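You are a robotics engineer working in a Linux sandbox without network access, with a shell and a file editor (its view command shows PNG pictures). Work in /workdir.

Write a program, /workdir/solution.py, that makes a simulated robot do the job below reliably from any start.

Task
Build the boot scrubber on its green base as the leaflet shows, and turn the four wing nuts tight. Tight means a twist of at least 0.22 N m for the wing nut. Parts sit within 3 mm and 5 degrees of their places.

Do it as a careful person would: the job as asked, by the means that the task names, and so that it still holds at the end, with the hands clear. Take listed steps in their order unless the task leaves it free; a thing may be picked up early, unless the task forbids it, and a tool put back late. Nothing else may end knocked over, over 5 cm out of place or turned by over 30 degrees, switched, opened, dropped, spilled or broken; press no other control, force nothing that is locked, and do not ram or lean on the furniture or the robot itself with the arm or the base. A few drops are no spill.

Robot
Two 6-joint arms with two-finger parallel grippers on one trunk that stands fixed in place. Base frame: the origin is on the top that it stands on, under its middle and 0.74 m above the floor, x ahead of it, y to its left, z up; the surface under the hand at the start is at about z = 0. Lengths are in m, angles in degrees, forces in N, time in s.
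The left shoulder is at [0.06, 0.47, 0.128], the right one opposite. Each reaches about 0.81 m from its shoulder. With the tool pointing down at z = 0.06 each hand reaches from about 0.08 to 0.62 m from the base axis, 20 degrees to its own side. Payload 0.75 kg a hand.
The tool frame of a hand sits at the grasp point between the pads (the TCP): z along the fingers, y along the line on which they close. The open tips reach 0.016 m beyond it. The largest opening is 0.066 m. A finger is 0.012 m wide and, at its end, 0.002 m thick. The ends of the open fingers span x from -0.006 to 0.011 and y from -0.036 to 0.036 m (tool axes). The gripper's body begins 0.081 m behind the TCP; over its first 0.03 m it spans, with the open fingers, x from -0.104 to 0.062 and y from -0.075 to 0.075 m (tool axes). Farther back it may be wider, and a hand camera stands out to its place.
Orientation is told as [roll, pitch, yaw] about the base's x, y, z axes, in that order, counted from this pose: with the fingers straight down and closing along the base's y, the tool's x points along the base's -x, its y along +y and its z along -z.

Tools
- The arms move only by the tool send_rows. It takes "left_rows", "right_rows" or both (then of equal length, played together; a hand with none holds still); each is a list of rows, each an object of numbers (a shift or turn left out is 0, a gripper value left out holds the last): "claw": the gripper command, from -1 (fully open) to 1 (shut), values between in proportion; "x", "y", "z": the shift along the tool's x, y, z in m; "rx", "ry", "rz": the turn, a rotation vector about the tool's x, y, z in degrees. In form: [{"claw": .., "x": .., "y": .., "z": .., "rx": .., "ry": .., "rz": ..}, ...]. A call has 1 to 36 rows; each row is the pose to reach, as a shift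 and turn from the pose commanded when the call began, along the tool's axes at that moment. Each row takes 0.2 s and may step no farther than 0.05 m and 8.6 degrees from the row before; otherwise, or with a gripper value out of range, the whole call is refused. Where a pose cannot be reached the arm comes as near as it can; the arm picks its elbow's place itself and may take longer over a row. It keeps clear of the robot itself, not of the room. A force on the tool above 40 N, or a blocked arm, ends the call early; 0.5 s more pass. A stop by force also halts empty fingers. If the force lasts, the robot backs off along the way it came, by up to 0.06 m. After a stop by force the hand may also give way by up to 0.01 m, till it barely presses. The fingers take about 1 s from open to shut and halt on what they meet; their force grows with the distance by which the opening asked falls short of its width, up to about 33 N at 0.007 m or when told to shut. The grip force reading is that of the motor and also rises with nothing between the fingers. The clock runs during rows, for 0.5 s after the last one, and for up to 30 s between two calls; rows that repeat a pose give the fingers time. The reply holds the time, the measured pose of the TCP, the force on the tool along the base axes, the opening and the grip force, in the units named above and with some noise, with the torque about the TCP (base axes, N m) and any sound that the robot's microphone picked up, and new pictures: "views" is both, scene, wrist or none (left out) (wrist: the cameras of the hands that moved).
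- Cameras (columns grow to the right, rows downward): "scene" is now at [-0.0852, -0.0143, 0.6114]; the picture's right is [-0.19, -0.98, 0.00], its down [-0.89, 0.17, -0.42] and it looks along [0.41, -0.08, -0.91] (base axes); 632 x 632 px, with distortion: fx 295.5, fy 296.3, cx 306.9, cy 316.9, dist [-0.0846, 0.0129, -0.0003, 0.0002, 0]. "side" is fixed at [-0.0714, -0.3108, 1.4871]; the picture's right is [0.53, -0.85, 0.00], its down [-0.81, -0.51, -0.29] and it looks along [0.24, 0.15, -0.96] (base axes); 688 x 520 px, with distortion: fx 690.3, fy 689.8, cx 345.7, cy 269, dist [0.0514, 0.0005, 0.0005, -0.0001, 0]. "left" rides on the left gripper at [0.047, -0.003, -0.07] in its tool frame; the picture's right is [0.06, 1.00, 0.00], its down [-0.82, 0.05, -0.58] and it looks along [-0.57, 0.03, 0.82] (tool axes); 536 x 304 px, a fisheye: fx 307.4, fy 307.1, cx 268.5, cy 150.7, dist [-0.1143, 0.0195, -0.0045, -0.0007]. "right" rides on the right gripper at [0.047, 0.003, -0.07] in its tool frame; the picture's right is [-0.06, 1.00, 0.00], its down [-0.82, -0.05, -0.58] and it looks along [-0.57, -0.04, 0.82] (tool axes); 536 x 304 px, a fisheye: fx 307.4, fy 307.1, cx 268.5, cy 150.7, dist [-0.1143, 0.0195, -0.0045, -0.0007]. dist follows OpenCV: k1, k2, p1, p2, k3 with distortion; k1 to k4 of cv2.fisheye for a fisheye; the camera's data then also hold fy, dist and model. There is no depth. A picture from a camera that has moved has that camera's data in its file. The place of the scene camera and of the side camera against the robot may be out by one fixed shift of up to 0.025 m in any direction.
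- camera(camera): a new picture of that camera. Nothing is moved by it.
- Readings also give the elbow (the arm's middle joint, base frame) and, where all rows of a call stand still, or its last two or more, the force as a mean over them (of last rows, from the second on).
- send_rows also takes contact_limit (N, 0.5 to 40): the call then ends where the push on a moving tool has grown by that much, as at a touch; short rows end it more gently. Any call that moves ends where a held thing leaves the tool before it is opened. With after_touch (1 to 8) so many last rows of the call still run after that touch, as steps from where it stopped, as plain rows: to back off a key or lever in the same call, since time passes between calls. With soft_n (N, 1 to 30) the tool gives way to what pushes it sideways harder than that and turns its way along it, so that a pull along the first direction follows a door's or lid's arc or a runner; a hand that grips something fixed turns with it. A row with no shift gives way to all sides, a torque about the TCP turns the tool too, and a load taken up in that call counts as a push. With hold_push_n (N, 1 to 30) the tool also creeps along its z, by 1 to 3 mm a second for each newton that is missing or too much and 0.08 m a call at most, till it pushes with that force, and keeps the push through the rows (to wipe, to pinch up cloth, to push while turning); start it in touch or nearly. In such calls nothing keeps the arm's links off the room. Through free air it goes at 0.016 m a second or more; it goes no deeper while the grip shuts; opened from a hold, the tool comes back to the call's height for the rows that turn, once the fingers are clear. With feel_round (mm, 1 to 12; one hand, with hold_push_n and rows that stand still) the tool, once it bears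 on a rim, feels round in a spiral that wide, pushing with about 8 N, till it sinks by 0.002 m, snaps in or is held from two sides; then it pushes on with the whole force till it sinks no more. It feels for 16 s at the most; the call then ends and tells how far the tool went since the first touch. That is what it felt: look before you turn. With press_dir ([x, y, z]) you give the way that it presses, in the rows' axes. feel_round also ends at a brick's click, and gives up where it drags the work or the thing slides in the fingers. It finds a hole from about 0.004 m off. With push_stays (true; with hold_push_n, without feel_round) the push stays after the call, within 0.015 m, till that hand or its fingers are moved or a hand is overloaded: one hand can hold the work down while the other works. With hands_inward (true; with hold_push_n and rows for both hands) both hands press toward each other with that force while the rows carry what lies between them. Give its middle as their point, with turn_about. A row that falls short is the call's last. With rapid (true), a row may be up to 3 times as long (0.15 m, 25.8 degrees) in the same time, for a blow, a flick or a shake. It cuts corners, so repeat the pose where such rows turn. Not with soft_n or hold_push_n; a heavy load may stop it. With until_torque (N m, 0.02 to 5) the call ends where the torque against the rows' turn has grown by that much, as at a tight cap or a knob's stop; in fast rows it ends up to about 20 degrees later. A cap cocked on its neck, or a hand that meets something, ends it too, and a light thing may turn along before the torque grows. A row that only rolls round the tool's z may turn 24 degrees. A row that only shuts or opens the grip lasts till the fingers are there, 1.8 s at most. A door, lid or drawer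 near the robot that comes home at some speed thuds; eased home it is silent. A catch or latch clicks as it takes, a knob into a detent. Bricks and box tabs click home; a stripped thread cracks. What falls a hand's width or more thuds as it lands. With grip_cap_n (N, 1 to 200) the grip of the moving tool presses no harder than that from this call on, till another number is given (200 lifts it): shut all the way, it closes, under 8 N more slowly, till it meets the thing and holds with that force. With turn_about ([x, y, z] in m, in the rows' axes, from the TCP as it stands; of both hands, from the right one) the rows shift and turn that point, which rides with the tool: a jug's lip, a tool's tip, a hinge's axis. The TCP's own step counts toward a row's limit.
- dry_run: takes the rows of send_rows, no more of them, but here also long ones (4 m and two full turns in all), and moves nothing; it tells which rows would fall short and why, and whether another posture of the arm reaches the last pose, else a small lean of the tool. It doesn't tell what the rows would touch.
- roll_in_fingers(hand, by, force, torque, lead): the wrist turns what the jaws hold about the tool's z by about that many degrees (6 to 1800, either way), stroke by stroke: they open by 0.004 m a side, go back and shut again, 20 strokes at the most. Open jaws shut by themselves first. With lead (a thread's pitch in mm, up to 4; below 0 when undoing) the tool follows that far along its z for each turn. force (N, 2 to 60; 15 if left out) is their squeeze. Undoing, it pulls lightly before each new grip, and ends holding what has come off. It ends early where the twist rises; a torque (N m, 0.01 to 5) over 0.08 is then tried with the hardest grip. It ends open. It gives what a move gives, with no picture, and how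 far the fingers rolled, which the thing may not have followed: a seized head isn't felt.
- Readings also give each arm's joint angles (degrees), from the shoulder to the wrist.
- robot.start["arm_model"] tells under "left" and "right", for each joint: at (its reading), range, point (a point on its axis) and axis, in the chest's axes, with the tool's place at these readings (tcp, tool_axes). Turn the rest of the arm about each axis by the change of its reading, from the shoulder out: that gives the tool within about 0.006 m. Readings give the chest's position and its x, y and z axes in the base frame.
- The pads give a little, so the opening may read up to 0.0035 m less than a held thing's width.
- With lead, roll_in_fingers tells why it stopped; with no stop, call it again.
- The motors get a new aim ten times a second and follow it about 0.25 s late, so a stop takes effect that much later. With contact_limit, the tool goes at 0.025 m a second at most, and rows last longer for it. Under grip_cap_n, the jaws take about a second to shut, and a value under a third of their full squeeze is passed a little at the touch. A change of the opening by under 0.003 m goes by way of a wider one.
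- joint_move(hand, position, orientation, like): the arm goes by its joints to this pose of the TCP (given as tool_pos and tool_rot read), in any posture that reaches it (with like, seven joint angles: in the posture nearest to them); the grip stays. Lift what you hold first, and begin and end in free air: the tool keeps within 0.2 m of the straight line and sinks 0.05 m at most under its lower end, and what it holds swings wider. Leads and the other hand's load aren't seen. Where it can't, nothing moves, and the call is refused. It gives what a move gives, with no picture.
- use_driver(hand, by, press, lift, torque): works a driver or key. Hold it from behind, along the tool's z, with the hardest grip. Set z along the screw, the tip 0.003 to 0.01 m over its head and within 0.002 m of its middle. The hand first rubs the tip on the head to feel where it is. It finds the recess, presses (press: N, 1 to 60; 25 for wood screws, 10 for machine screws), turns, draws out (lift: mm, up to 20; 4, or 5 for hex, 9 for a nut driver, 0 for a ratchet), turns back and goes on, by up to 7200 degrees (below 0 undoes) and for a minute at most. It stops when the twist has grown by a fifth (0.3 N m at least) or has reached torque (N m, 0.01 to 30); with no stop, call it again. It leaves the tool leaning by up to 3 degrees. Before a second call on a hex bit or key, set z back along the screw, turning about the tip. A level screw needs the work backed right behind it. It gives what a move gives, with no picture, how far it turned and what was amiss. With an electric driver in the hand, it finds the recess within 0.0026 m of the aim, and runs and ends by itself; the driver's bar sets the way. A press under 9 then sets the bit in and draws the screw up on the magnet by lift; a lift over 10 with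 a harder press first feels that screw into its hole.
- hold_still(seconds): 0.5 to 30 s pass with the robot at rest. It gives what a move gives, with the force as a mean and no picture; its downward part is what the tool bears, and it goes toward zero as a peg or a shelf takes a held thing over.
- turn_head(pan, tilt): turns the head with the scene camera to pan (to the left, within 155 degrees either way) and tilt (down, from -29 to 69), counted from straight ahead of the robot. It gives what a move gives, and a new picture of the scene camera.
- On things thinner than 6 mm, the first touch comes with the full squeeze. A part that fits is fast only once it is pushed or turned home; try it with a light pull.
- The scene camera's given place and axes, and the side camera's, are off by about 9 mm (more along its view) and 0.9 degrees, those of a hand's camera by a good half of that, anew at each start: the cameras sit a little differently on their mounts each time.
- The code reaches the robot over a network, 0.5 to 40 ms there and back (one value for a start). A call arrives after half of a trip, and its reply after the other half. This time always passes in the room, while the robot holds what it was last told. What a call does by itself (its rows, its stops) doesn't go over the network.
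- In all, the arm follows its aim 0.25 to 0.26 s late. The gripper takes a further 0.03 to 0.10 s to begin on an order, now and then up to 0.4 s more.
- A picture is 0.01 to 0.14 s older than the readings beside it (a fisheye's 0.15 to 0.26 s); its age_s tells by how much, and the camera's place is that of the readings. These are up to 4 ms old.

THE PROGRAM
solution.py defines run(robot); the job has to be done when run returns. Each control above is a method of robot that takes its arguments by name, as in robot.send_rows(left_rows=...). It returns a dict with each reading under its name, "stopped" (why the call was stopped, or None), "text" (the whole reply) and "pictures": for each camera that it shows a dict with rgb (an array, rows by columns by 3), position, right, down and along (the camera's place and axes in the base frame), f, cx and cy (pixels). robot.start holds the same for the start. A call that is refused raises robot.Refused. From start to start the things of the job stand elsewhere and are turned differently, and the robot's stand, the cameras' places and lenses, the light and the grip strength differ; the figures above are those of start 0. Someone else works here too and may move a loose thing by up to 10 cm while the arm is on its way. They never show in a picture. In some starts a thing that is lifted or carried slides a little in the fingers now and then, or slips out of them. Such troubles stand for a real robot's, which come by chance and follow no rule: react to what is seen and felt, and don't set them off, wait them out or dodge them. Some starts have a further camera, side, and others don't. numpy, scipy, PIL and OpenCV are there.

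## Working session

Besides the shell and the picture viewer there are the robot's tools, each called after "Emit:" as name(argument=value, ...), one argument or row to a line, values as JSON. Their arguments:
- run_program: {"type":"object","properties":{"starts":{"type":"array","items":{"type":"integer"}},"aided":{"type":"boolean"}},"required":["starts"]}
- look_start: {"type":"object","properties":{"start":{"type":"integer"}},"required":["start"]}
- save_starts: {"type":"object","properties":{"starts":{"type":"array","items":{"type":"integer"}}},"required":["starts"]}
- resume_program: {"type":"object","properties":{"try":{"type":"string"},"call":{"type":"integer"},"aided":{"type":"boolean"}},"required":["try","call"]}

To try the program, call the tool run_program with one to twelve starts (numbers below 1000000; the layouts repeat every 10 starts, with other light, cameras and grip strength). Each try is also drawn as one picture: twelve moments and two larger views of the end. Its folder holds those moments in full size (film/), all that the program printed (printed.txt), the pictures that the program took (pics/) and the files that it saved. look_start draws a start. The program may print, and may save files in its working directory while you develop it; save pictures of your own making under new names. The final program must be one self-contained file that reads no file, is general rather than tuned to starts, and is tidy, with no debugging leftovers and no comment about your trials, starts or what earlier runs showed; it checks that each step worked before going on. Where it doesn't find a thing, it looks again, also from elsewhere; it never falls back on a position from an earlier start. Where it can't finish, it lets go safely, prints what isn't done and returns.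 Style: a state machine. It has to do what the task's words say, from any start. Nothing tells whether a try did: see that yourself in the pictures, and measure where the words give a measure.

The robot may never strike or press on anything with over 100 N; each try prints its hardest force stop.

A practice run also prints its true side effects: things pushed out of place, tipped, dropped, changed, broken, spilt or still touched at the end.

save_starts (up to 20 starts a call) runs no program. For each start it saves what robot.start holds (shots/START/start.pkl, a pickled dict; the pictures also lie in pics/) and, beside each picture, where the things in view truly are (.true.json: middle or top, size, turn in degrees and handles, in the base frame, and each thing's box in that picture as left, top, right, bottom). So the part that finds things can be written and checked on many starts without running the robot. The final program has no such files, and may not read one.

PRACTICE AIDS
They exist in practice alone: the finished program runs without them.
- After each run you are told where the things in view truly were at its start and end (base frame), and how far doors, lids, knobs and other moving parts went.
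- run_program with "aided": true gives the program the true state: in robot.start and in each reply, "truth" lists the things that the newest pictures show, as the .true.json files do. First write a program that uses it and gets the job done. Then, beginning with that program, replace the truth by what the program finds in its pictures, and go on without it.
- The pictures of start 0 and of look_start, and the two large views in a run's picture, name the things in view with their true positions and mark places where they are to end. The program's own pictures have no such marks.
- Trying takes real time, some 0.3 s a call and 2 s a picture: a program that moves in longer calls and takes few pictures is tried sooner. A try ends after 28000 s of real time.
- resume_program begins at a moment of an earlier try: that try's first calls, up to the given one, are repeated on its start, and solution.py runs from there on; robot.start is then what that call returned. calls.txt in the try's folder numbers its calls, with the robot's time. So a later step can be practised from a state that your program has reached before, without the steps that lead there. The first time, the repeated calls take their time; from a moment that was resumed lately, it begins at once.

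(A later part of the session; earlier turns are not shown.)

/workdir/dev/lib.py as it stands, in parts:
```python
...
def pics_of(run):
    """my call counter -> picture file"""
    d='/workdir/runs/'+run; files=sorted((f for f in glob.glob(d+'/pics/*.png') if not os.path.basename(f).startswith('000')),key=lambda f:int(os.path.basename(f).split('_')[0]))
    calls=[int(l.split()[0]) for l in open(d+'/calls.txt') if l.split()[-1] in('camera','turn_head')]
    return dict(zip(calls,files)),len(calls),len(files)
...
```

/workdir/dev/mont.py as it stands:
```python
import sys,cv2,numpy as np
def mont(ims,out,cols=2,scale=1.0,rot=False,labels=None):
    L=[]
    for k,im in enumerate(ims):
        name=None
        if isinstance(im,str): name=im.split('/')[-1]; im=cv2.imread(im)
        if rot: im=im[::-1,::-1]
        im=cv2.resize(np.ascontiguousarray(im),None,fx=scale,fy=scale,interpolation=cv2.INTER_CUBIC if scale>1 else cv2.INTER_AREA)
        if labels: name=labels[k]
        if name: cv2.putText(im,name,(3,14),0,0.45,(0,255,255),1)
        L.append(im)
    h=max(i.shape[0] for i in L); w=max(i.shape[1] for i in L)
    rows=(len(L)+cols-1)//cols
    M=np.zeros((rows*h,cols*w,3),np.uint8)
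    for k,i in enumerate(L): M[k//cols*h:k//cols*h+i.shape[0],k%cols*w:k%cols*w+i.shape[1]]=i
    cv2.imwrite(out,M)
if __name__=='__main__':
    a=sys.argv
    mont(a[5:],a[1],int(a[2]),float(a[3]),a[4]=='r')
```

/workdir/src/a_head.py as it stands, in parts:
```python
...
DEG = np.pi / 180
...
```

```bash
cd /workdir; sed -n 245,345p runs/021_start42/log.txt | grep -v "fit d\|stock\|agree" | cut -c1-190
```

```text
[219 632 c36] == inspect left scraper bar seat None tilt 0 at [406. 442.   0.] 162 to [320. 400.]
[220 639 c36]   go_and_see l True
[221 639 c37]   pinpoint True [398.6 431.7  -1.9] -19.9
[221 639 c37] == grasp left scraper bar seat None tilt 0 at [399. 432.  -2.] -20 to [320. 400.]
[221 639 c37] #### grasp scraper bar upright True topples 0 truth-est [10.4 -2.7  1.9] yaw -0.1
[223 644 c37]   still_there True
[224 645 c37]      glide l z 68.2 err [ 1.1 -0.8  0.5 -0.1 -0.   0. ] F [-0.2, -0.5, 2.2] o 21.4 
[225 648 c37]      glide l z 33.2 err [ 0.5  2.2 -1.   0.1  0.1 -0.3] F [0.3, 0.0, 1.6] o 21.4 
[226 650 c37]      glide l z 28.2 err [ 0.1 -0.8 -0.2 -0.1  0.1 -0.2] F [0.2, 0.0, 1.6] o 21.4 
[227 651 c37]      open l 0.0 -> 3.2
[228 653 c37]      glide l z 92.3 err [-0.5 -1.  -0.2  0.1  0.1 -0.2] F [0.9, 0.5, -4.0] o 3.2 
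[228 653 c37] == lay_down
[232 662 c37]      open l 60.0 -> 60.4
[233 664 c37]      glide l z 138.4 err [-1.8  0.1  0.9  0.1 -0.   0.1] F [-0.1, -1.2, -3.1] o 60.4 
[233 664 c37] SETBACK lay_down Setback('toppled on purpose') 
[233 664 c37] == recover
[233 664 c37] == choose
[237 675 c39] == inspect left scraper bar seat None tilt 0 at [339. 438.  13.] -6 to [320. 400.]
[239 687 c39]   go_and_see l True
[240 687 c40]   pinpoint True [321.2 421.4  11.1] -7.9
[240 687 c41] == grasp left scraper bar seat None tilt 0 at [321. 421.  11.] -8 to [480. 375.]
[240 687 c41] #### grasp scraper bar upright False topples 1 truth-est [ 9.6 -3.2  2. ] yaw -0.1
[242 694 c41]   still_there True
[243 696 c41]      glide l z 65.0 err [-0.2 -0.   0.8 -0.1 -0.2  0.2] F [0.9, 1.1, 1.5] o 16.3 
[244 699 c41]      glide l z 30.0 err [ 0.9 -0.4  0.9 -0.1  0.1 -0.2] F [0.8, -0.1, 2.3] o 16.3 
[245 701 c41]      glide l z 25.0 err [ 0.1 -0.  -0.8  0.1 -0.1 -0. ] F [1.8, 0.7, 1.7] o 16.3 
[246 702 c41]      open l 0.0 -> 3.2
[247 704 c41]      glide l z 89.1 err [-0.5  0.7 -0.9  0.3  0.1  0.4] F [-0.2, -0.5, -4.3] o 3.2 
[247 704 c41] == lay_down
[251 721 c42]      glide l z 21.6 err [-0.8  0.7  0.5  0.3 -0.1 -0.1] F [1.2, 1.0, -0.1] o 3.2 
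[252 723 c42]      glide l z 16.6 err [ 0.5  0.9  0.6  0.5 -0.3  0. ] F [-4.4, -0.3, 0.7] o 3.2 
[253 724 c42]      open l 11.0 -> 11.2
[254 726 c42]      glide l z 52.5 err [-1.2 -1.1  1.4 -0.2  0.  -0.3] F [-4.7, -1.3, 0.2] o 11.2 
[254 726 c42] == choose
[254 726 c42] == inspect left scraper bar seat None tilt 0 at [480. 375.   0.] 158 to [280. 150.]
[255 733 c42]   go_and_see l True
[256 733 c43]   pinpoint True [478.2 363.7  11.9] 157.4
[256 733 c48] == grasp left scraper bar seat None tilt 8 at [478. 364.  12.] 157 to [  80. -275.]
[256 733 c48] #### grasp scraper bar upright False topples 1 truth-est [ 9.  -3.   1.2] yaw 0.6
[258 743 c48]   still_there True
[259 744 c48]      glide l z 66.0 err [ 0.2  0.   0.9  0.3 -0.  -0. ] F [0.5, 0.0, 1.8] o 16.3 
[260 747 c48]      glide l z 31.3 err [-0.5 -0.6 -0.2 -0.2 -0.2  0.2] F [1.0, 0.7, 1.9] o 16.3 
[261 749 c48]      glide l z 26.4 err [-0.7 -0.5 -0.7 -0.1  0.2 -0.4] F [-3.5, 0.1, 0.8] o 16.3 
[262 750 c48]      glide l z 26.4 err [ 0.6  0.2  0.1  0.1 -0.1 -0.2] F [0.0, 0.3, -1.7] o 16.3 
[263 751 c48]      open l 0.0 -> 3.2
[264 754 c48]      glide l z 91.0 err [0.4 0.  0.8 0.1 0.1 0.3] F [-0.1, 0.0, -4.2] o 3.2 
[264 754 c48] == lay_down
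[268 770 c48]      glide l z 22.8 err [-1.8  1.3 -1.5  0.1 -0.  -0.4] F [-1.7, 6.0, 2.4] o 3.2 
[269 772 c48]      glide l z 17.8 err [ 0.4 -2.5  5.2 -0.7 -0.4  0. ] F [-0.6, 0.1, 0.0] o 3.2 
[270 773 c48]      open l 11.0 -> 11.2
[271 775 c48]      glide l z 57.0 err [-0.1 -1.1  2.  -0.3  0.2  0.2] F [1.0, -7.3, -3.2] o 11.2 
[271 775 c48] == choose
[271 775 c49] == inspect right scraper bar seat None tilt 0 at [  80. -275.    0.] 158 to [  80. -200.]
[275 800 c49]   go_and_see r True
[276 800 c50]   pinpoint True [  76.1 -292.5   11.5] 157.4
[276 800 c50] == grasp right scraper bar seat None tilt 0 at [  76. -293.   12.] 157 to [ 100. -225.]
[276 800 c50] #### grasp scraper bar upright False topples 1 truth-est [ 6.1 -0.7  1.5] yaw 0.6
[278 805 c50]   still_there True
[279 807 c50]      glide r z 65.4 err [-0.5  0.3  0.7 -0.  -0.1  0.2] F [1.1, 0.8, 1.9] o 16.2 
[280 810 c50]      glide r z 30.4 err [ 1.1  0.4  0.7  0.1  0.1 -0.3] F [-0.4, 0.0, 1.4] o 16.2 
[281 812 c50]      glide r z 25.4 err [ 0.6  0.2 -0.5 -0.1  0.2 -0.2] F [1.1, 0.9, 1.3] o 16.2 
[282 812 c50]      open r 0.0 -> 3.2
[283 815 c50]      glide r z 89.8 err [-1.1 -0.  -1.7 -0.2 -0.2  0.2] F [0.4, -1.1, -5.3] o 3.2 
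[283 815 c50] == lay_down
[286 824 c50]      glide r z 21.8 err [ 1.1  0.6 -0.6  0.3 -0.2  0.2] F [0.2, 0.7, -0.1] o 3.2 
[287 825 c50]      glide r z 16.8 err [ 1.1  0.5  3.   0.3 -0.1  0.1] F [-0.5, -2.1, 12.3] o 3.2 
[288 826 c50]      open r 11.0 -> 11.2
[289 829 c50]      glide r z 54.4 err [-0.7 -0.8 -1.1 -0.  -0.2  0.2] F [-2.1, -4.0, 0.0] o 11.2 
[289 829 c50] == choose
[289 829 c50] == inspect right scraper bar seat None tilt 0 at [ 100. -225.    0.] 135 to [440. -25.]
[290 834 c51]   go_and_see r True
[291 834 c52]   pinpoint True [  92.1 -234.3   12.2] 134.4
[291 834 c53] == grasp right scraper bar seat None tilt 0 at [  92. -234.   12.] 134 to [ 360. -325.]
[291 834 c53] #### grasp scraper bar upright False topples 1 truth-est [6.3 0.5 0.9] yaw -0.4
[291 834 c53] #### NEXT wing nut
[291 834 c53] == choose
```

```bash
cd /workdir/dev; R=../runs/021_start42; python3 mont.py ../v/a.png 2 0.9 n $R/d223_0_still_there.jpg $R/d242_5_still_there.jpg $R/d240_[12]_try_posture.jpg $R/d240_[34]_try_posture.jpg
```

```text
(no output)
```

View /workdir/v/a.png

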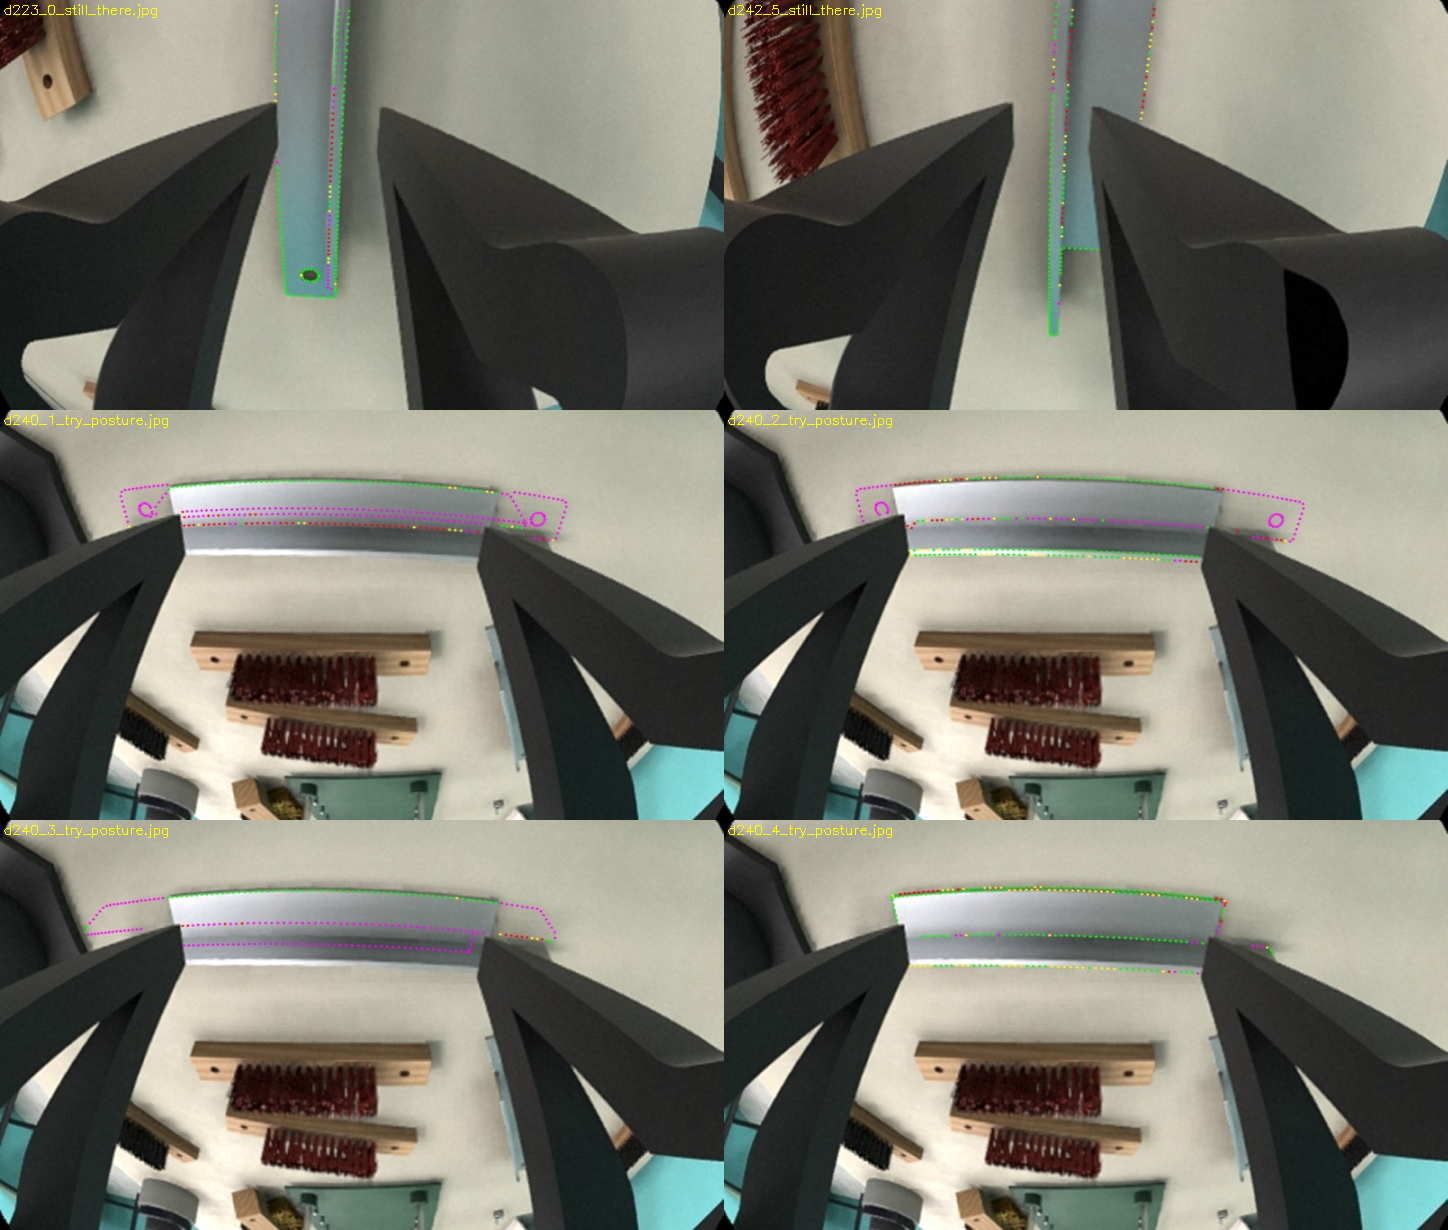

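```bash
cd /workdir; for s in 41 46 48; do echo "--- $s"; grep "####\|SETBACK\|pinpoint\|== search\|== inspect" runs/021_start$s/log.txt | cut -c1-150 | sed 's/seat None //'; done
```

```text
--- 41
[52 124 c10] == inspect left black sole brush tilt 0 at [295. 488.   0.] 67 to [320. 375.]
[54 130 c10]   pinpoint True [298.6 487.9   1.1] 64.4
[54 130 c10] #### grasp black sole brush upright True topples 0 truth-est [ 1.4  0.1 -0.6] yaw -0.4
[68 162 c10] SETBACK lay_down Setback('toppled on purpose') 
[74 177 c16] == search
[79 196 c21] == search
[85 215 c22] == search
[85 215 c22] #### NEXT wing nut
[91 234 c23] == inspect left wing nut tilt 0 at [407. 200.   0.] 171 to [380. 275.]
[94 247 c24]   pinpoint True [405.4 201.   -0.2] 158.5
[94 247 c24] #### grasp wing nut upright True topples 0 truth-est [-0.4 -1.   0.7] yaw -9.5
[106 273 c24] SETBACK lay_down Setback('toppled on purpose') 
[111 286 c25] == search
[116 301 c27] == search
[120 310 c27] == inspect left wing nut tilt 26 at [719. 292.   0.] 9 to [380. 275.]
[122 314 c30]   pinpoint False [719. 292.   0.] 8.5
[124 320 c32]   pinpoint False [719. 292.   0.] 8.5
[124 320 c32] == search
[124 320 c32] #### NEXT spacer tube
[130 344 c34] == inspect right spacer tube tilt 0 at [ 439. -436.    0.] 0 to [120.   0.]
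[132 351 c34]   pinpoint True [ 433.5 -433.5   -1.3] 3.9
[132 351 c34] #### grasp spacer tube upright True topples 0 truth-est [-0.5 -1.5  1.8] yaw 3.1
[144 376 c35] SETBACK lay_down Refused('it found no way there; nothing moved') Traceback (most recent call last):
[157 410 c36] == inspect right spacer tube tilt 0 at [147.  -2.   0.] 0 to [100.   0.]
[160 424 c37]   pinpoint True [150.1 -15.8  10.5] 105.5
[160 424 c37] == search
[166 442 c38] == inspect right spacer tube tilt 0 at [149.  -2.   0.] 0 to [100.   0.]
[169 453 c39]   pinpoint True [150.2 -15.6  10.7] -32.4
[169 453 c39] == search
[176 468 c40] == search
[176 468 c40] #### NEXT side brush
[183 495 c41] == inspect right side brush tilt 0 at [206. -80.   0.] -171 to [100.   0.]
[187 508 c42]   pinpoint True [210.2 -79.7   0.9] -172.2
[187 508 c42] #### grasp side brush upright True topples 0 truth-est [-1.1 -0.8 -0.9] yaw -0.8
[200 534 c42] SETBACK lay_down Setback('toppled on purpose') 
[215 570 c44] == inspect right side brush tilt 0 at [111. -13.   0.] -95 to [200. -75.]
[218 583 c44]   pinpoint True [108.7 -11.8   0.1] -94.7
[218 583 c44] #### grasp side brush upright True topples 1 truth-est [ 2.9 -1.   7.9] yaw -0.3
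[218 583 c44] #### NEXT scraper bar
[223 600 c46] == inspect left scraper bar tilt 0 at [445. 364.   0.] 89 to [340. 400.]
[225 607 c47]   pinpoint True [445.4 362.8   0.9] 90.2
[225 607 c47] #### grasp scraper bar upright True topples 0 truth-est [ 0.6 -1.8 -0.9] yaw -0.2
[238 634 c47] SETBACK lay_down Setback('toppled on purpose') 
[243 650 c49] == inspect left scraper bar tilt 0 at [301. 402.  13.] -84 to [420. 250.]
[246 663 c50]   pinpoint True [301.  397.6   0.3] -86.3
[246 663 c50] #### grasp scraper bar upright True topples 1 truth-est [-6.  -1.6 -3.3] yaw -0.7
[246 663 c50] #### NEXT wing nut
[251 681 c51] == inspect left wing nut tilt 0 at [311. 476.   0.] 94 to [460. 400.]
[254 690 c52]   pinpoint False [311. 476.   0.] 94.0
[256 692 c53]   pinpoint False [311. 476.   0.] 94.0
[256 692 c53] == search
[261 705 c54] == search
[265 714 c54] == search
[265 714 c54] #### NEXT red sole brush
[271 736 c55] == inspect left red sole brush tilt 0 at [531. 392.   0.] 67 to [460. 400.]
[274 745 c56]   pinpoint True [529.7 389.5   0.6] 64.7
[274 745 c56] #### grasp red sole brush upright True topples 0 truth-est [ 1.3 -2.5 -0.1] yaw -0.7
[286 774 c56] SETBACK lay_down Setback('toppled on purpose') 
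[292 790 c57] == inspect left red sole brush tilt 0 at [471. 404.   0.] 91 to [440. 250.]
[295 802 c57]   pinpoint True [472.3 400.5   0.9] 92.5
[295 802 c57] #### grasp red sole brush upright True topples 1 truth-est [ 0.7 -0.5 -0.4] yaw -0.5
[295 802 c57] #### NEXT wing nut
[300 818 c59] == search
[305 834 c60] == search
[309 843 c60] == search
[309 843 c60] #### NEXT None
--- 46
[52 122 c10] == inspect left black sole brush tilt 0 at [399. 488.   0.] 172 to [220. 400.]
[54 128 c10]   pinpoint True [395.5 491.3   0.9] 169.1
[54 128 c10] #### grasp black sole brush upright True topples 0 truth-est [-1.4  0.7 -0.4] yaw -0.1
[66 154 c10] SETBACK lay_down Setback('toppled on purpose') 
[71 169 c12] == inspect left black sole brush tilt 16 at [211. 402.   0.] 88 to [100. 300.]
[73 177 c12]   pinpoint True [214.5 401.6   0.7] 89.7
[73 177 c12] #### grasp black sole brush upright True topples 1 truth-est [-1.5  0.4 -0.2] yaw 0.3
[73 177 c12] #### NEXT wing nut
[77 190 c14] == inspect right wing nut tilt 0 at [ 383. -376.    0.] 0 to [140.   0.]
[79 198 c14]   pinpoint True [ 373.3 -368.6   -0.2] 51.8
[79 198 c14] #### grasp wing nut upright True topples 0 truth-est [1.7 2.6 0.7] yaw 0.2
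[91 228 c15] SETBACK lay_down Setback('toppled on purpose') 
[100 268 c27] == inspect left wing nut tilt 0 at [111. -60.   0.] 102 to [120.  75.]
[103 276 c30]   pinpoint True [110.7 -65.2   8.5] 20.5
[103 276 c69] == search
[109 325 c70] == inspect left wing nut tilt 0 at [111. -60.   0.] 102 to [120.  75.]
[112 336 c73]   pinpoint True [106.9 -63.5  14.1] -42.9
[112 336 c109] == search
[115 375 c109] == search
[115 375 c109] #### NEXT spacer tube
[121 394 c110] == inspect right spacer tube tilt 0 at [ 427. -246.    0.] 0 to [140.   0.]
[124 405 c111]   pinpoint True [ 420.  -237.    -0.8] 0.3
[124 405 c111] #### grasp spacer tube upright True topples 0 truth-est [1.  1.  1.3] yaw 35.7
[135 430 c111] SETBACK lay_down Setback('toppled on purpose') 
[141 446 c113] == inspect right spacer tube tilt 45 at [ 61. -92.  11.] 56 to [120.   0.]
[144 462 c113]   pinpoint True [ 84.3 -63.1   9.4] -20.8
[144 462 c113] #### grasp spacer tube upright False topples 1 truth-est [-0.3  2.8  0.6] yaw -23.2
[160 503 c114] == inspect right spacer tube tilt 0 at [120.   0.   0.] 180 to [180.  25.]
[162 506 c114]   pinpoint True [120.   -0.6  -0.4] 0.9
[162 506 c114] #### grasp spacer tube upright True topples 1 truth-est [0.  1.6 0.8] yaw -21.9
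[162 506 c114] #### NEXT side brush
[167 524 c116] == inspect right side brush tilt 0 at [ 336. -128.    0.] 178 to [140. -75.]
[170 536 c116]   pinpoint True [ 340.  -126.9   -0.1] 178.9
[170 536 c117] #### grasp side brush upright True topples 0 truth-est [0.2 2.4 0. ] yaw 0.1
[182 558 c117] SETBACK lay_down Setback('toppled on purpose') 
[188 574 c118] == inspect right side brush tilt 0 at [130. -97.   0.] 164 to [100.  75.]
[191 586 c119]   pinpoint True [131.8 -95.3   0.2] 166.6
[191 586 c119] #### grasp side brush upright True topples 1 truth-est [0.6 7.4 5.7] yaw -1.6
[191 586 c119] #### NEXT scraper bar
[196 603 c120] == inspect left scraper bar tilt 0 at [572. 447.   0.] 105 to [140. 225.]
[199 613 c122]   pinpoint True [572.  445.6   1. ] -74.8
[199 613 c122] #### grasp scraper bar upright True topples 0 truth-est [-1.1  1.4 -1. ] yaw -0.2
[212 646 c122] SETBACK lay_down Setback('toppled on purpose') 
[222 682 c133] == inspect left scraper bar tilt 0 at [170. 241.  13.] -59 to [100. 200.]
[225 688 c134]   pinpoint True [163.7 236.6  12.2] -59.3
[225 688 c134] #### grasp scraper bar upright False topples 1 truth-est [-0.4  2.3  0.8] yaw -0.7
[233 708 c134] SETBACK lay_down Refused('row 1 steps farther than a row can; nothing moved') Traceback (most recent call last):
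[240 722 c134] SETBACK choose Refused('row 1 steps farther than a row can; nothing moved') Traceback (most recent call last):
[243 725 c135] SETBACK choose Refused('row 1 steps farther than a row can; nothing moved') Traceback (most recent call last):
[246 727 c135] SETBACK choose Refused('row 1 steps farther than a row can; nothing moved') Traceback (most recent call last):
[249 730 c135] SETBACK choose Refused('row 1 steps farther than a row can; nothing moved') Traceback (most recent call last):
[252 732 c135] SETBACK choose Refused('row 1 steps farther than a row can; nothing moved') Traceback (most recent call last):
[255 735 c135] SETBACK choose Refused('row 1 steps farther than a row can; nothing moved') Traceback (most recent call last):
[258 737 c135] SETBACK choose Refused('row 1 steps farther than a row can; nothing moved') Traceback (most recent call last):
--- 48
[50 115 c10] == inspect left black sole brush tilt 0 at [295. 188.   0.] 176 to [100.   0.]
[53 125 c10]   pinpoint True [291.9 182.6   0.2] -1.3
[53 125 c10] #### grasp black sole brush upright True topples 0 truth-est [-2.9  2.4  0.3] yaw 0.3
[66 153 c10] SETBACK lay_down Setback('toppled on purpose') 
[72 173 c12] == inspect left black sole brush tilt 0 at [117.  18.   0.] 98 to [ 80. -75.]
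[75 186 c12]   pinpoint True [119.2  18.9  -0.3] 97.1
[75 186 c12] #### grasp black sole brush upright True topples 1 truth-est [-2.2  1.1  0.8] yaw -0.1
[75 186 c12] #### NEXT wing nut
[80 204 c14] == inspect right wing nut tilt 0 at [ 443. -608.    0.] 171 to [180. -50.]
[82 210 c14]   pinpoint True [ 440.8 -597.2   -0.1] 167.8
[82 210 c14] #### grasp wing nut upright True topples 0 truth-est [ -2.8 153.2   0.6] yaw 8.2
[95 243 c15] SETBACK lay_down Setback('toppled on purpose') 
[106 274 c16] == inspect right wing nut tilt 0 at [171. -88.   0.] 85 to [ 80. -75.]
[109 287 c19]   pinpoint False [171. -88.   0.] 85.4
[111 292 c22]   pinpoint True [174.6 -81.5   0. ] 39.3
[111 292 c22] #### grasp wing nut upright True topples 1 truth-est [351.4 -33.5   0.5] yaw -1.3
[111 292 c22] #### NEXT spacer tube
[116 312 c23] == inspect right spacer tube tilt 0 at [ 457. -506.    0.] 0 to [ 80. -75.]
[118 320 c23]   pinpoint True [ 453.4 -494.6   -0.9] 5.6
[118 320 c24] #### grasp spacer tube upright True topples 0 truth-est [0.6 4.6 1.4] yaw -11.6
[134 353 c24] SETBACK lay_down Setback('toppled on purpose') 
[141 372 c25] == inspect right spacer tube tilt 0 at [101. -74.   0.] 90 to [180. -50.]
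[145 384 c25]   pinpoint False [101.5 -74.1   0. ] 89.9
[147 388 c26]   pinpoint False [101.5 -74.1   0. ] 89.9
[152 404 c27] == inspect left spacer tube tilt 0 at [ 73. -32.   0.] 0 to [200. 125.]
[155 418 c28]   pinpoint True [ 94.6 -41.   10.8] 139.2
[155 418 c28] == search
[161 436 c29] == inspect left spacer tube tilt 0 at [ 73. -31.   0.] 0 to [200. 125.]
[163 444 c30]   pinpoint True [ 95.7 -41.3  10.8] 130.0
[163 444 c30] == search
[167 454 c30] == search
[167 454 c30] #### NEXT side brush
[174 480 c32] == inspect right side brush tilt 0 at [ 308. -452.    0.] 175 to [ 120. -150.]
[177 486 c32]   pinpoint True [ 310.8 -442.2    0.3] 175.0
[177 486 c32] #### grasp side brush upright True topples 0 truth-est [ 0.5  3.7 -0.3] yaw 0.0
[188 516 c33] SETBACK lay_down Setback('toppled on purpose') 
[194 534 c34] == inspect right side brush tilt 0 at [ 153. -185.    0.] -126 to [ 100. -125.]
[196 542 c35]   pinpoint True [ 151.8 -180.1    1.3] -126.7
[196 542 c35] #### grasp side brush upright True topples 1 truth-est [-0.5  1.8 -1.3] yaw 0.7
[196 542 c35] #### NEXT scraper bar
[200 555 c39] == search
[205 574 c44] == search
[234 645 c48] == search
[234 645 c48] #### NEXT wing nut
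[240 667 c50] == inspect right wing nut tilt 0 at [ 439. -456.    0.] 171 to [  80. -100.]
[242 675 c51]   pinpoint True [ 438.2 -447.9   -0.1] -4.0
[242 675 c51] #### grasp wing nut upright True topples 0 truth-est [-0.2  3.9  0.6] yaw 0.0
[255 708 c51] SETBACK lay_down Setback('toppled on purpose') 
[260 724 c52] == inspect left wing nut tilt 0 at [ 113. -100.    0.] 90 to [200. 125.]
[263 741 c53]   pinpoint False [113.5 -99.8   0. ] 90.0
[265 744 c53]   pinpoint False [113.5 -99.8   0. ] 90.0
[265 744 c53] == inspect right wing nut tilt 0 at [ 471. -260.    0.] 171 to [180. -50.]
[268 754 c55]   pinpoint True [ 462.5 -248.6    0. ] 120.1
[268 754 c55] #### grasp wing nut upright True topples 1 truth-est [ 63.5 133.6   0.5] yaw 7.9
[268 754 c55] #### NEXT red sole brush
[276 786 c56] == inspect left red sole brush tilt 0 at [423. 224.   0.] 91 to [220. 125.]
[280 799 c57]   pinpoint True [426.  216.3   0.2] 90.8
[280 799 c57] #### grasp red sole brush upright True topples 0 truth-est [-4.   4.7  0.3] yaw 0.2
[292 828 c57] SETBACK lay_down Setback('toppled on purpose') 
[297 846 c81] == search
[302 883 c101] == search
[308 919 c102] == inspect left red sole brush tilt 0 at [291.  96.   0.] 88 to [240. 100.]
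[312 934 c103]   pinpoint False [291.  96.   0.] 87.8
[314 939 c103]   pinpoint False [291.  96.   0.] 87.8
[320 956 c104] == search
[320 956 c104] #### NEXT wing nut
[323 962 c105] == inspect right wing nut tilt 0 at [171. -84.   0.] 85 to [  80. -100.]
[326 976 c106]   pinpoint True [169.1 -82.3   0. ] 42.9
[326 976 c106] #### grasp wing nut upright True topples 0 truth-est [356.9 -32.7   0.5] yaw -4.9
[330 988 c107] SETBACK grasp Setback('the wing nut has been moved') 
[337 1012 c108] == inspect right wing nut tilt 0 at [ 467. -256.    0.] 171 to [  80. -100.]
[340 1023 c109]   pinpoint True [ 463.  -247.8   -0.1] 122.7
[340 1023 c109] #### grasp wing nut upright True topples 0 truth-est [ 63.  132.8   0.6] yaw 5.3
[352 1056 c109] SETBACK lay_down Setback('toppled on purpose') 
[357 1073 c110] == inspect left wing nut tilt 0 at [ 113. -101.    0.] -90 to [ 80. 175.]
[360 1090 c111]   pinpoint False [ 113.  -100.9    0. ] -90.1
[362 1093 c111]   pinpoint False [ 113.  -100.9    0. ] -90.1
[362 1093 c111] == search
[368 1113 c112] == inspect right wing nut tilt 0 at [171. -80.   0.] 85 to [  80. -100.]
[370 1120 c115]   pinpoint False [171. -80.   0.] 85.4
[372 1125 c117]   pinpoint True [174.4 -82.3   0. ] 23.1
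[372 1125 c117] == search
[372 1125 c117] #### NEXT None
```

```bash
cd /workdir/dev; cat > t34.py <<'E'
from rec import *
L=[('41',218),('41',246),('41',254),('46',103),('46',112),('46',191),('48',111),('48',145),('48',155),('48',263),('48',312),('41',160)]
ims=[cv2.imread(pics_of('021_start'+s)[0][c]) for s,c in L]
mont(ims,'../v/a.png',3,1.1,labels=['%s/%d'%l for l in L])
E
python3 t34.py; python3 mont.py ../v/b.png 2 1 n $(ls ../runs/021_start41/film/* | tail -1) $(ls ../runs/021_start48/film/* | tail -1); ls ../runs/021_start41/film
```

```text
00_0s.png
01_116s.png
02_248s.png
03_363s.png
04_441s.png
05_567s.png
06_648s.png
07_681s.png
08_733s.png
09_787s.png
10_818s.png
11_861s.png
```

View /workdir/v/a.png

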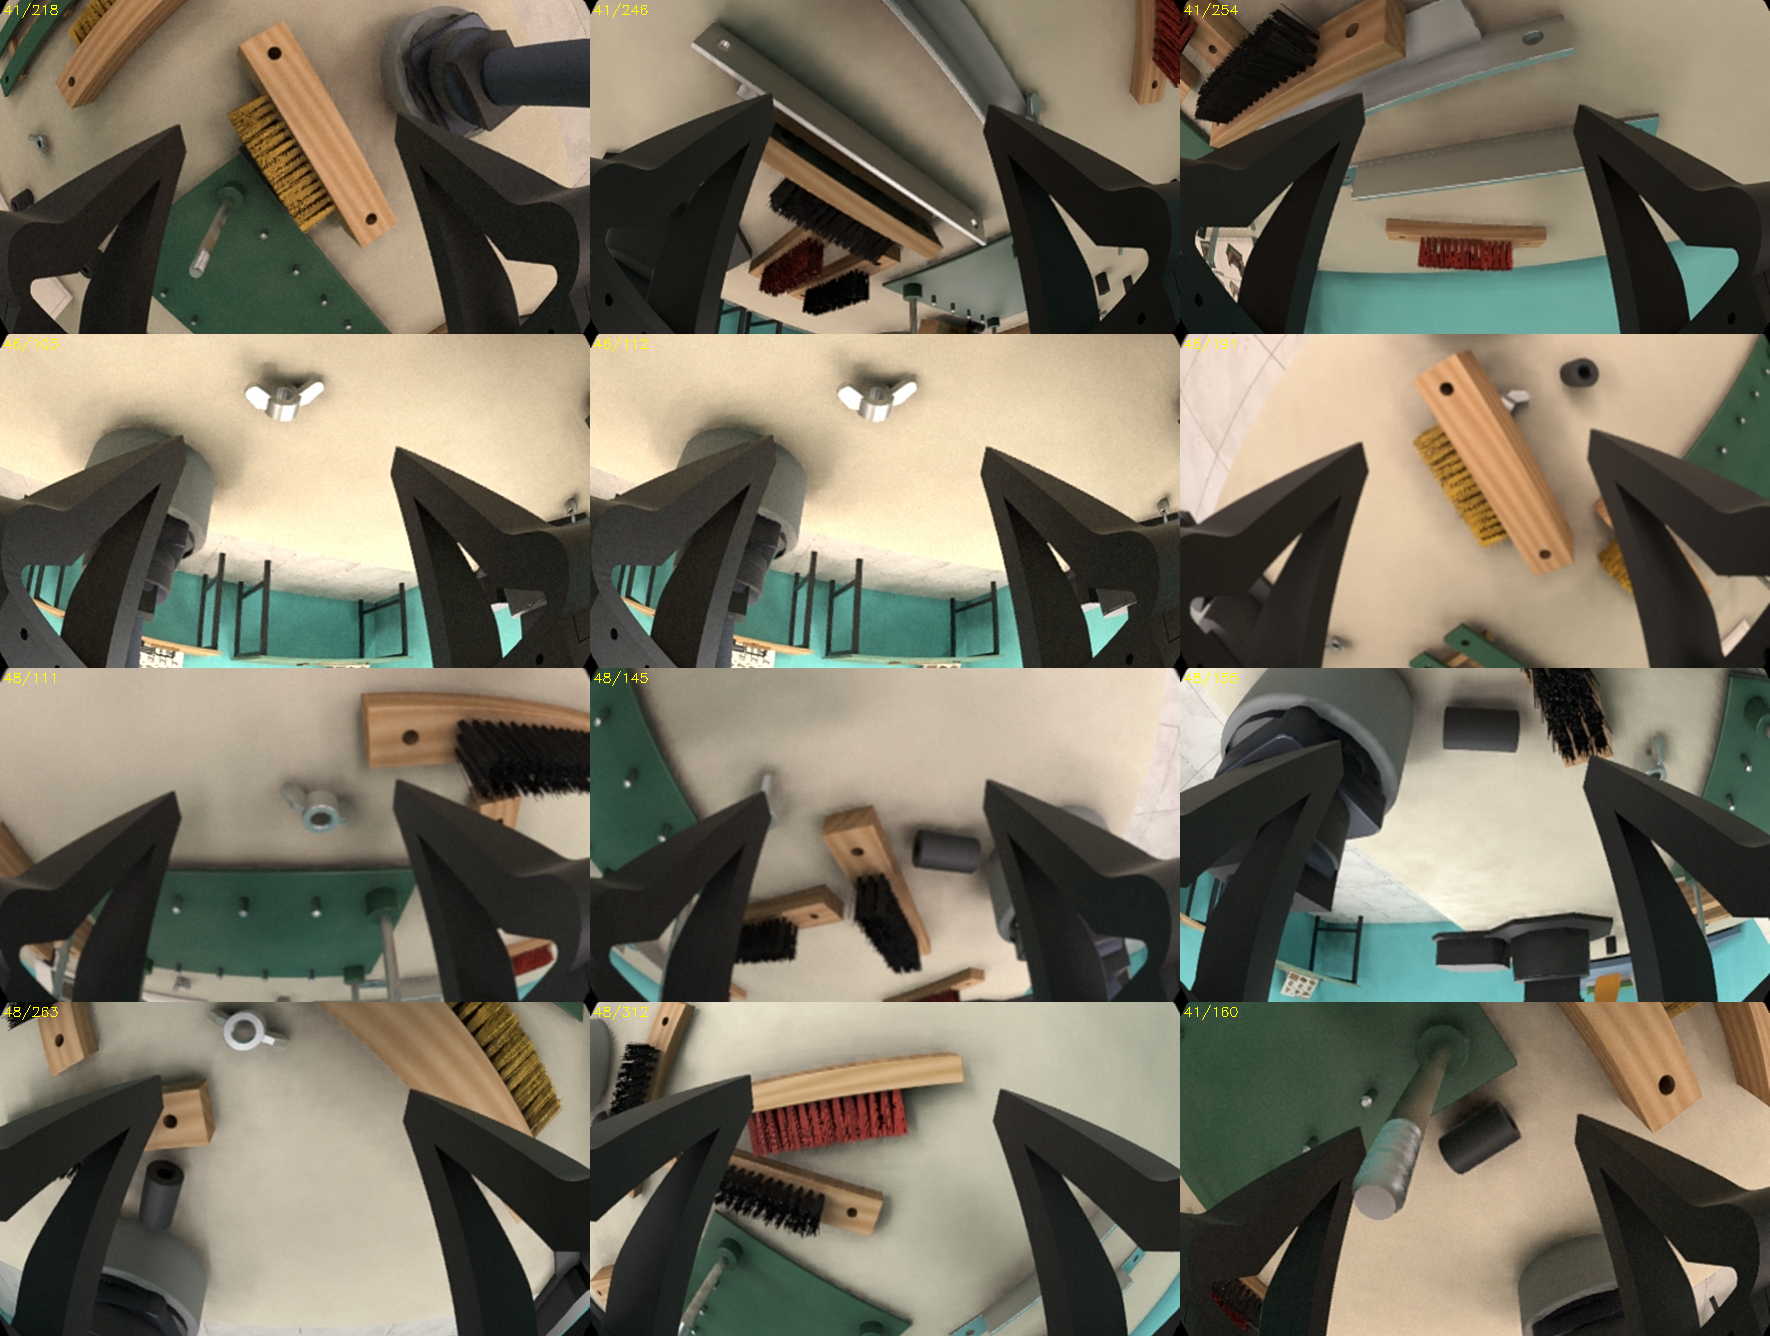

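```bash
cd /workdir; grep -n "out of reach" runs/020*/log.txt | wc -l; grep "out of reach" runs/020*/log.txt | cut -c1-120 | head -20; grep -n "^\[2[23][0-9] " runs/021_start46/log.txt | grep -v "fit d" | cut -c1-200 | tail -18; cd dev; python3 - <<'E'
from lib import *
M=pickle.load(open('../runs/021_start46/moves.pkl','rb'))
for m in M[-14:-8]:
    print(m[0],m[1][0],'from',m[1][2]/DEG,'n',len(m[2]),'to',m[2][-1]/DEG,'got',m[4]/DEG)
for m in M:
    if m[1][0]>700 and m[1][0]<709: print(m[0],m[1][0]); print(m[2][::4]/DEG, m[4]/DEG)
E
```

```text
46
runs/020_start30/log.txt:[301 679 c16] SETBACK bring Setback('a pose is out of reach') 
runs/020_start30/log.txt:[323 741 c17] SETBACK bring Setback('a pose is out of reach') 
runs/020_start30/log.txt:[363 848 c22] SETBACK bring Setback('a pose is out of reach') 
runs/020_start30/log.txt:[383 895 c24] SETBACK bring Setback('a pose is out of reach') 
runs/020_start31/log.txt:[91 197 c6] !! send_rows  {} ['left hand out of reach, approached as far as the arm can']
runs/020_start31/log.txt:[93 199 c6] !! send_rows  {} ['left hand out of reach, approached as far as the arm can']
runs/020_start31/log.txt:[95 201 c6] !! send_rows  {} ['left hand out of reach, approached as far as the arm can']
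runs/020_start31/log.txt:[97 202 c6] !! send_rows  {} ['left hand out of reach, approached as far as the arm can']
runs/020_start31/log.txt:[113 244 c7] !! send_rows  {} ['left hand out of reach, approached as far as the arm can']
runs/020_start31/log.txt:[115 246 c7] !! send_rows  {} ['left hand out of reach, approached as far as the arm can']
runs/020_start31/log.txt:[117 248 c7] !! send_rows  {} ['left hand out of reach, approached as far as the arm can']
runs/020_start31/log.txt:[119 249 c7] !! send_rows  {} ['left hand out of reach, approached as far as the arm can']
runs/020_start31/log.txt:[130 275 c8] !! send_rows  {} ['left hand out of reach, approached as far as the arm can']
runs/020_start31/log.txt:[135 281 c8] !! send_rows  {} ['left hand out of reach, approached as far as the arm can']
runs/020_start31/log.txt:[137 283 c8] !! send_rows  {} ['left hand out of reach, approached as far as the arm can']
runs/020_start31/log.txt:[139 285 c8] !! send_rows  {} ['left hand out of reach, approached as far as the arm can']
runs/020_start31/log.txt:[141 286 c8] !! send_rows  {} ['left hand out of reach, approached as far as the arm can']
runs/020_start31/log.txt:[152 312 c9] !! send_rows  {} ['left hand out of reach, approached as far as the arm can']
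runs/020_start31/log.txt:[157 318 c9] !! send_rows  {} ['left hand out of reach, approached as far as the arm can']
runs/020_start31/log.txt:[159 320 c9] !! send_rows  {} ['left hand out of reach, approached as far as the arm can']
304:[225 688 c134] == grasp left scraper bar seat None tilt 0 at [164. 237.  12.] -59 to [100. 175.]
305:[225 688 c134] #### grasp scraper bar upright False topples 1 truth-est [-0.4  2.3  0.8] yaw -0.7
307:[227 693 c134]   still_there True
308:[228 694 c134]      glide l z 66.2 err [ 0.3  0.3  0.7 -0.1 -0.2  0.5] F [1.4, -0.3, 1.7] o 16.2 
309:[229 697 c134]      glide l z 31.2 err [ 0.  -0.6  0.4 -0.1  0.2 -0.1] F [-0.4, -1.4, 1.7] o 16.2 
310:[230 699 c134]      glide l z 26.2 err [-0.3 -0.3  0.7 -0.3 -0.1 -0.1] F [0.7, -0.3, 1.6] o 16.2 
311:[231 700 c134]      open l 0.0 -> 3.4
312:[232 703 c134]      glide l z 91.1 err [ 0.1  1.3 -0.8  0.4 -0.1  0. ] F [0.7, 0.6, -3.8] o 3.4 
313:[232 703 c134] == lay_down
314:[233 708 c134] !! send_rows  {} ['left hand out of reach, approached as far as the arm can']
315:[233 708 c134] SETBACK lay_down Refused('row 1 steps farther than a row can; nothing moved') Traceback (most recent call last):
348:[233 708 c134] == recover
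349:[233 708 c134] == lay_down
350:[236 715 c134]      glide l z 22.1 err [-0.2 -0.1 -0.7 -0.3 -0.3  0.2] F [-0.2, 0.3, 1.0] o 3.4 
351:[237 716 c134]      glide l z 17.1 err [-0.3 -0.1  0.9 -0.2 -0.3  0.2] F [-2.0, 5.1, 3.8] o 3.4 
352:[238 718 c134]      open l 11.0 -> 11.6
353:[239 721 c134]      glide l z 52.7 err [-1.3  1.8 -2.1  0.8  0.   0.4] F [-4.8, 13.2, 0.4] o 11.4 
354:[239 721 c134] == choose
left 720.8 from [-75.585  43.357  74.947  -7.389 116.749 -96.44 ] n 36 to [ 56.373  -9.471 100.507  -2.062 100.24  -21.168] got [-75.557  39.036  70.135  -8.395 125.258 -98.103]
left 722.2 from [-75.557  39.036  70.135  -8.395 125.258 -98.103] n 1 to [-75.506  37.819  69.546  -8.353 125.397 -98.011] got [-75.553  38.809  70.115  -8.452 125.299 -98.082]
left 724.0 from [-75.561  38.817  70.082  -8.375 125.231 -98.127] n 36 to [ 63.195 -11.362 102.191  -1.715  98.16  -17.102] got [-75.548  38.523  70.161  -8.421 125.239 -98.09 ]
left 724.7 from [-75.548  38.523  70.161  -8.421 125.239 -98.09 ] n 1 to [-75.497  37.309  69.569  -8.379 125.377 -97.997] got [-75.524  38.461  70.056  -8.397 125.309 -98.082]
left 726.5 from [-75.51   38.457  70.026  -8.369 125.245 -98.062] n 36 to [ 63.201 -11.388 102.197  -1.687  98.108 -17.078] got [-75.557  37.536  69.999  -8.349 125.39  -98.051]
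left 727.4 from [-75.557  37.536  69.999  -8.349 125.39  -98.051] n 1 to [-75.506  36.328  69.402  -8.307 125.528 -97.958] got [-75.565  37.425  69.939  -8.375 125.558 -98.09 ]
left 702.6
[[-66.527  -7.385 122.705   0.49   62.941  -4.459]
 [-66.527 -12.442 108.136   0.432  82.495  -4.2  ]
 [-66.72  -12.203 104.067   0.187  88.137  -6.115]
 [-68.034  -7.653 100.351  -1.168  94.309 -18.515]
 [-70.308   0.226  93.912  -3.515 104.999 -39.993]
 [-72.935   9.326  86.472  -6.225 117.342 -64.792]
 [-75.21   17.207  80.022  -8.573 128.031 -86.27 ]
 [-76.524  21.759  76.294  -9.928 134.203 -98.67 ]
 [-76.696  24.197  78.948  -9.402 130.654 -99.17 ]] [-74.548  15.75   82.656  -7.932 125.226 -81.888]
```

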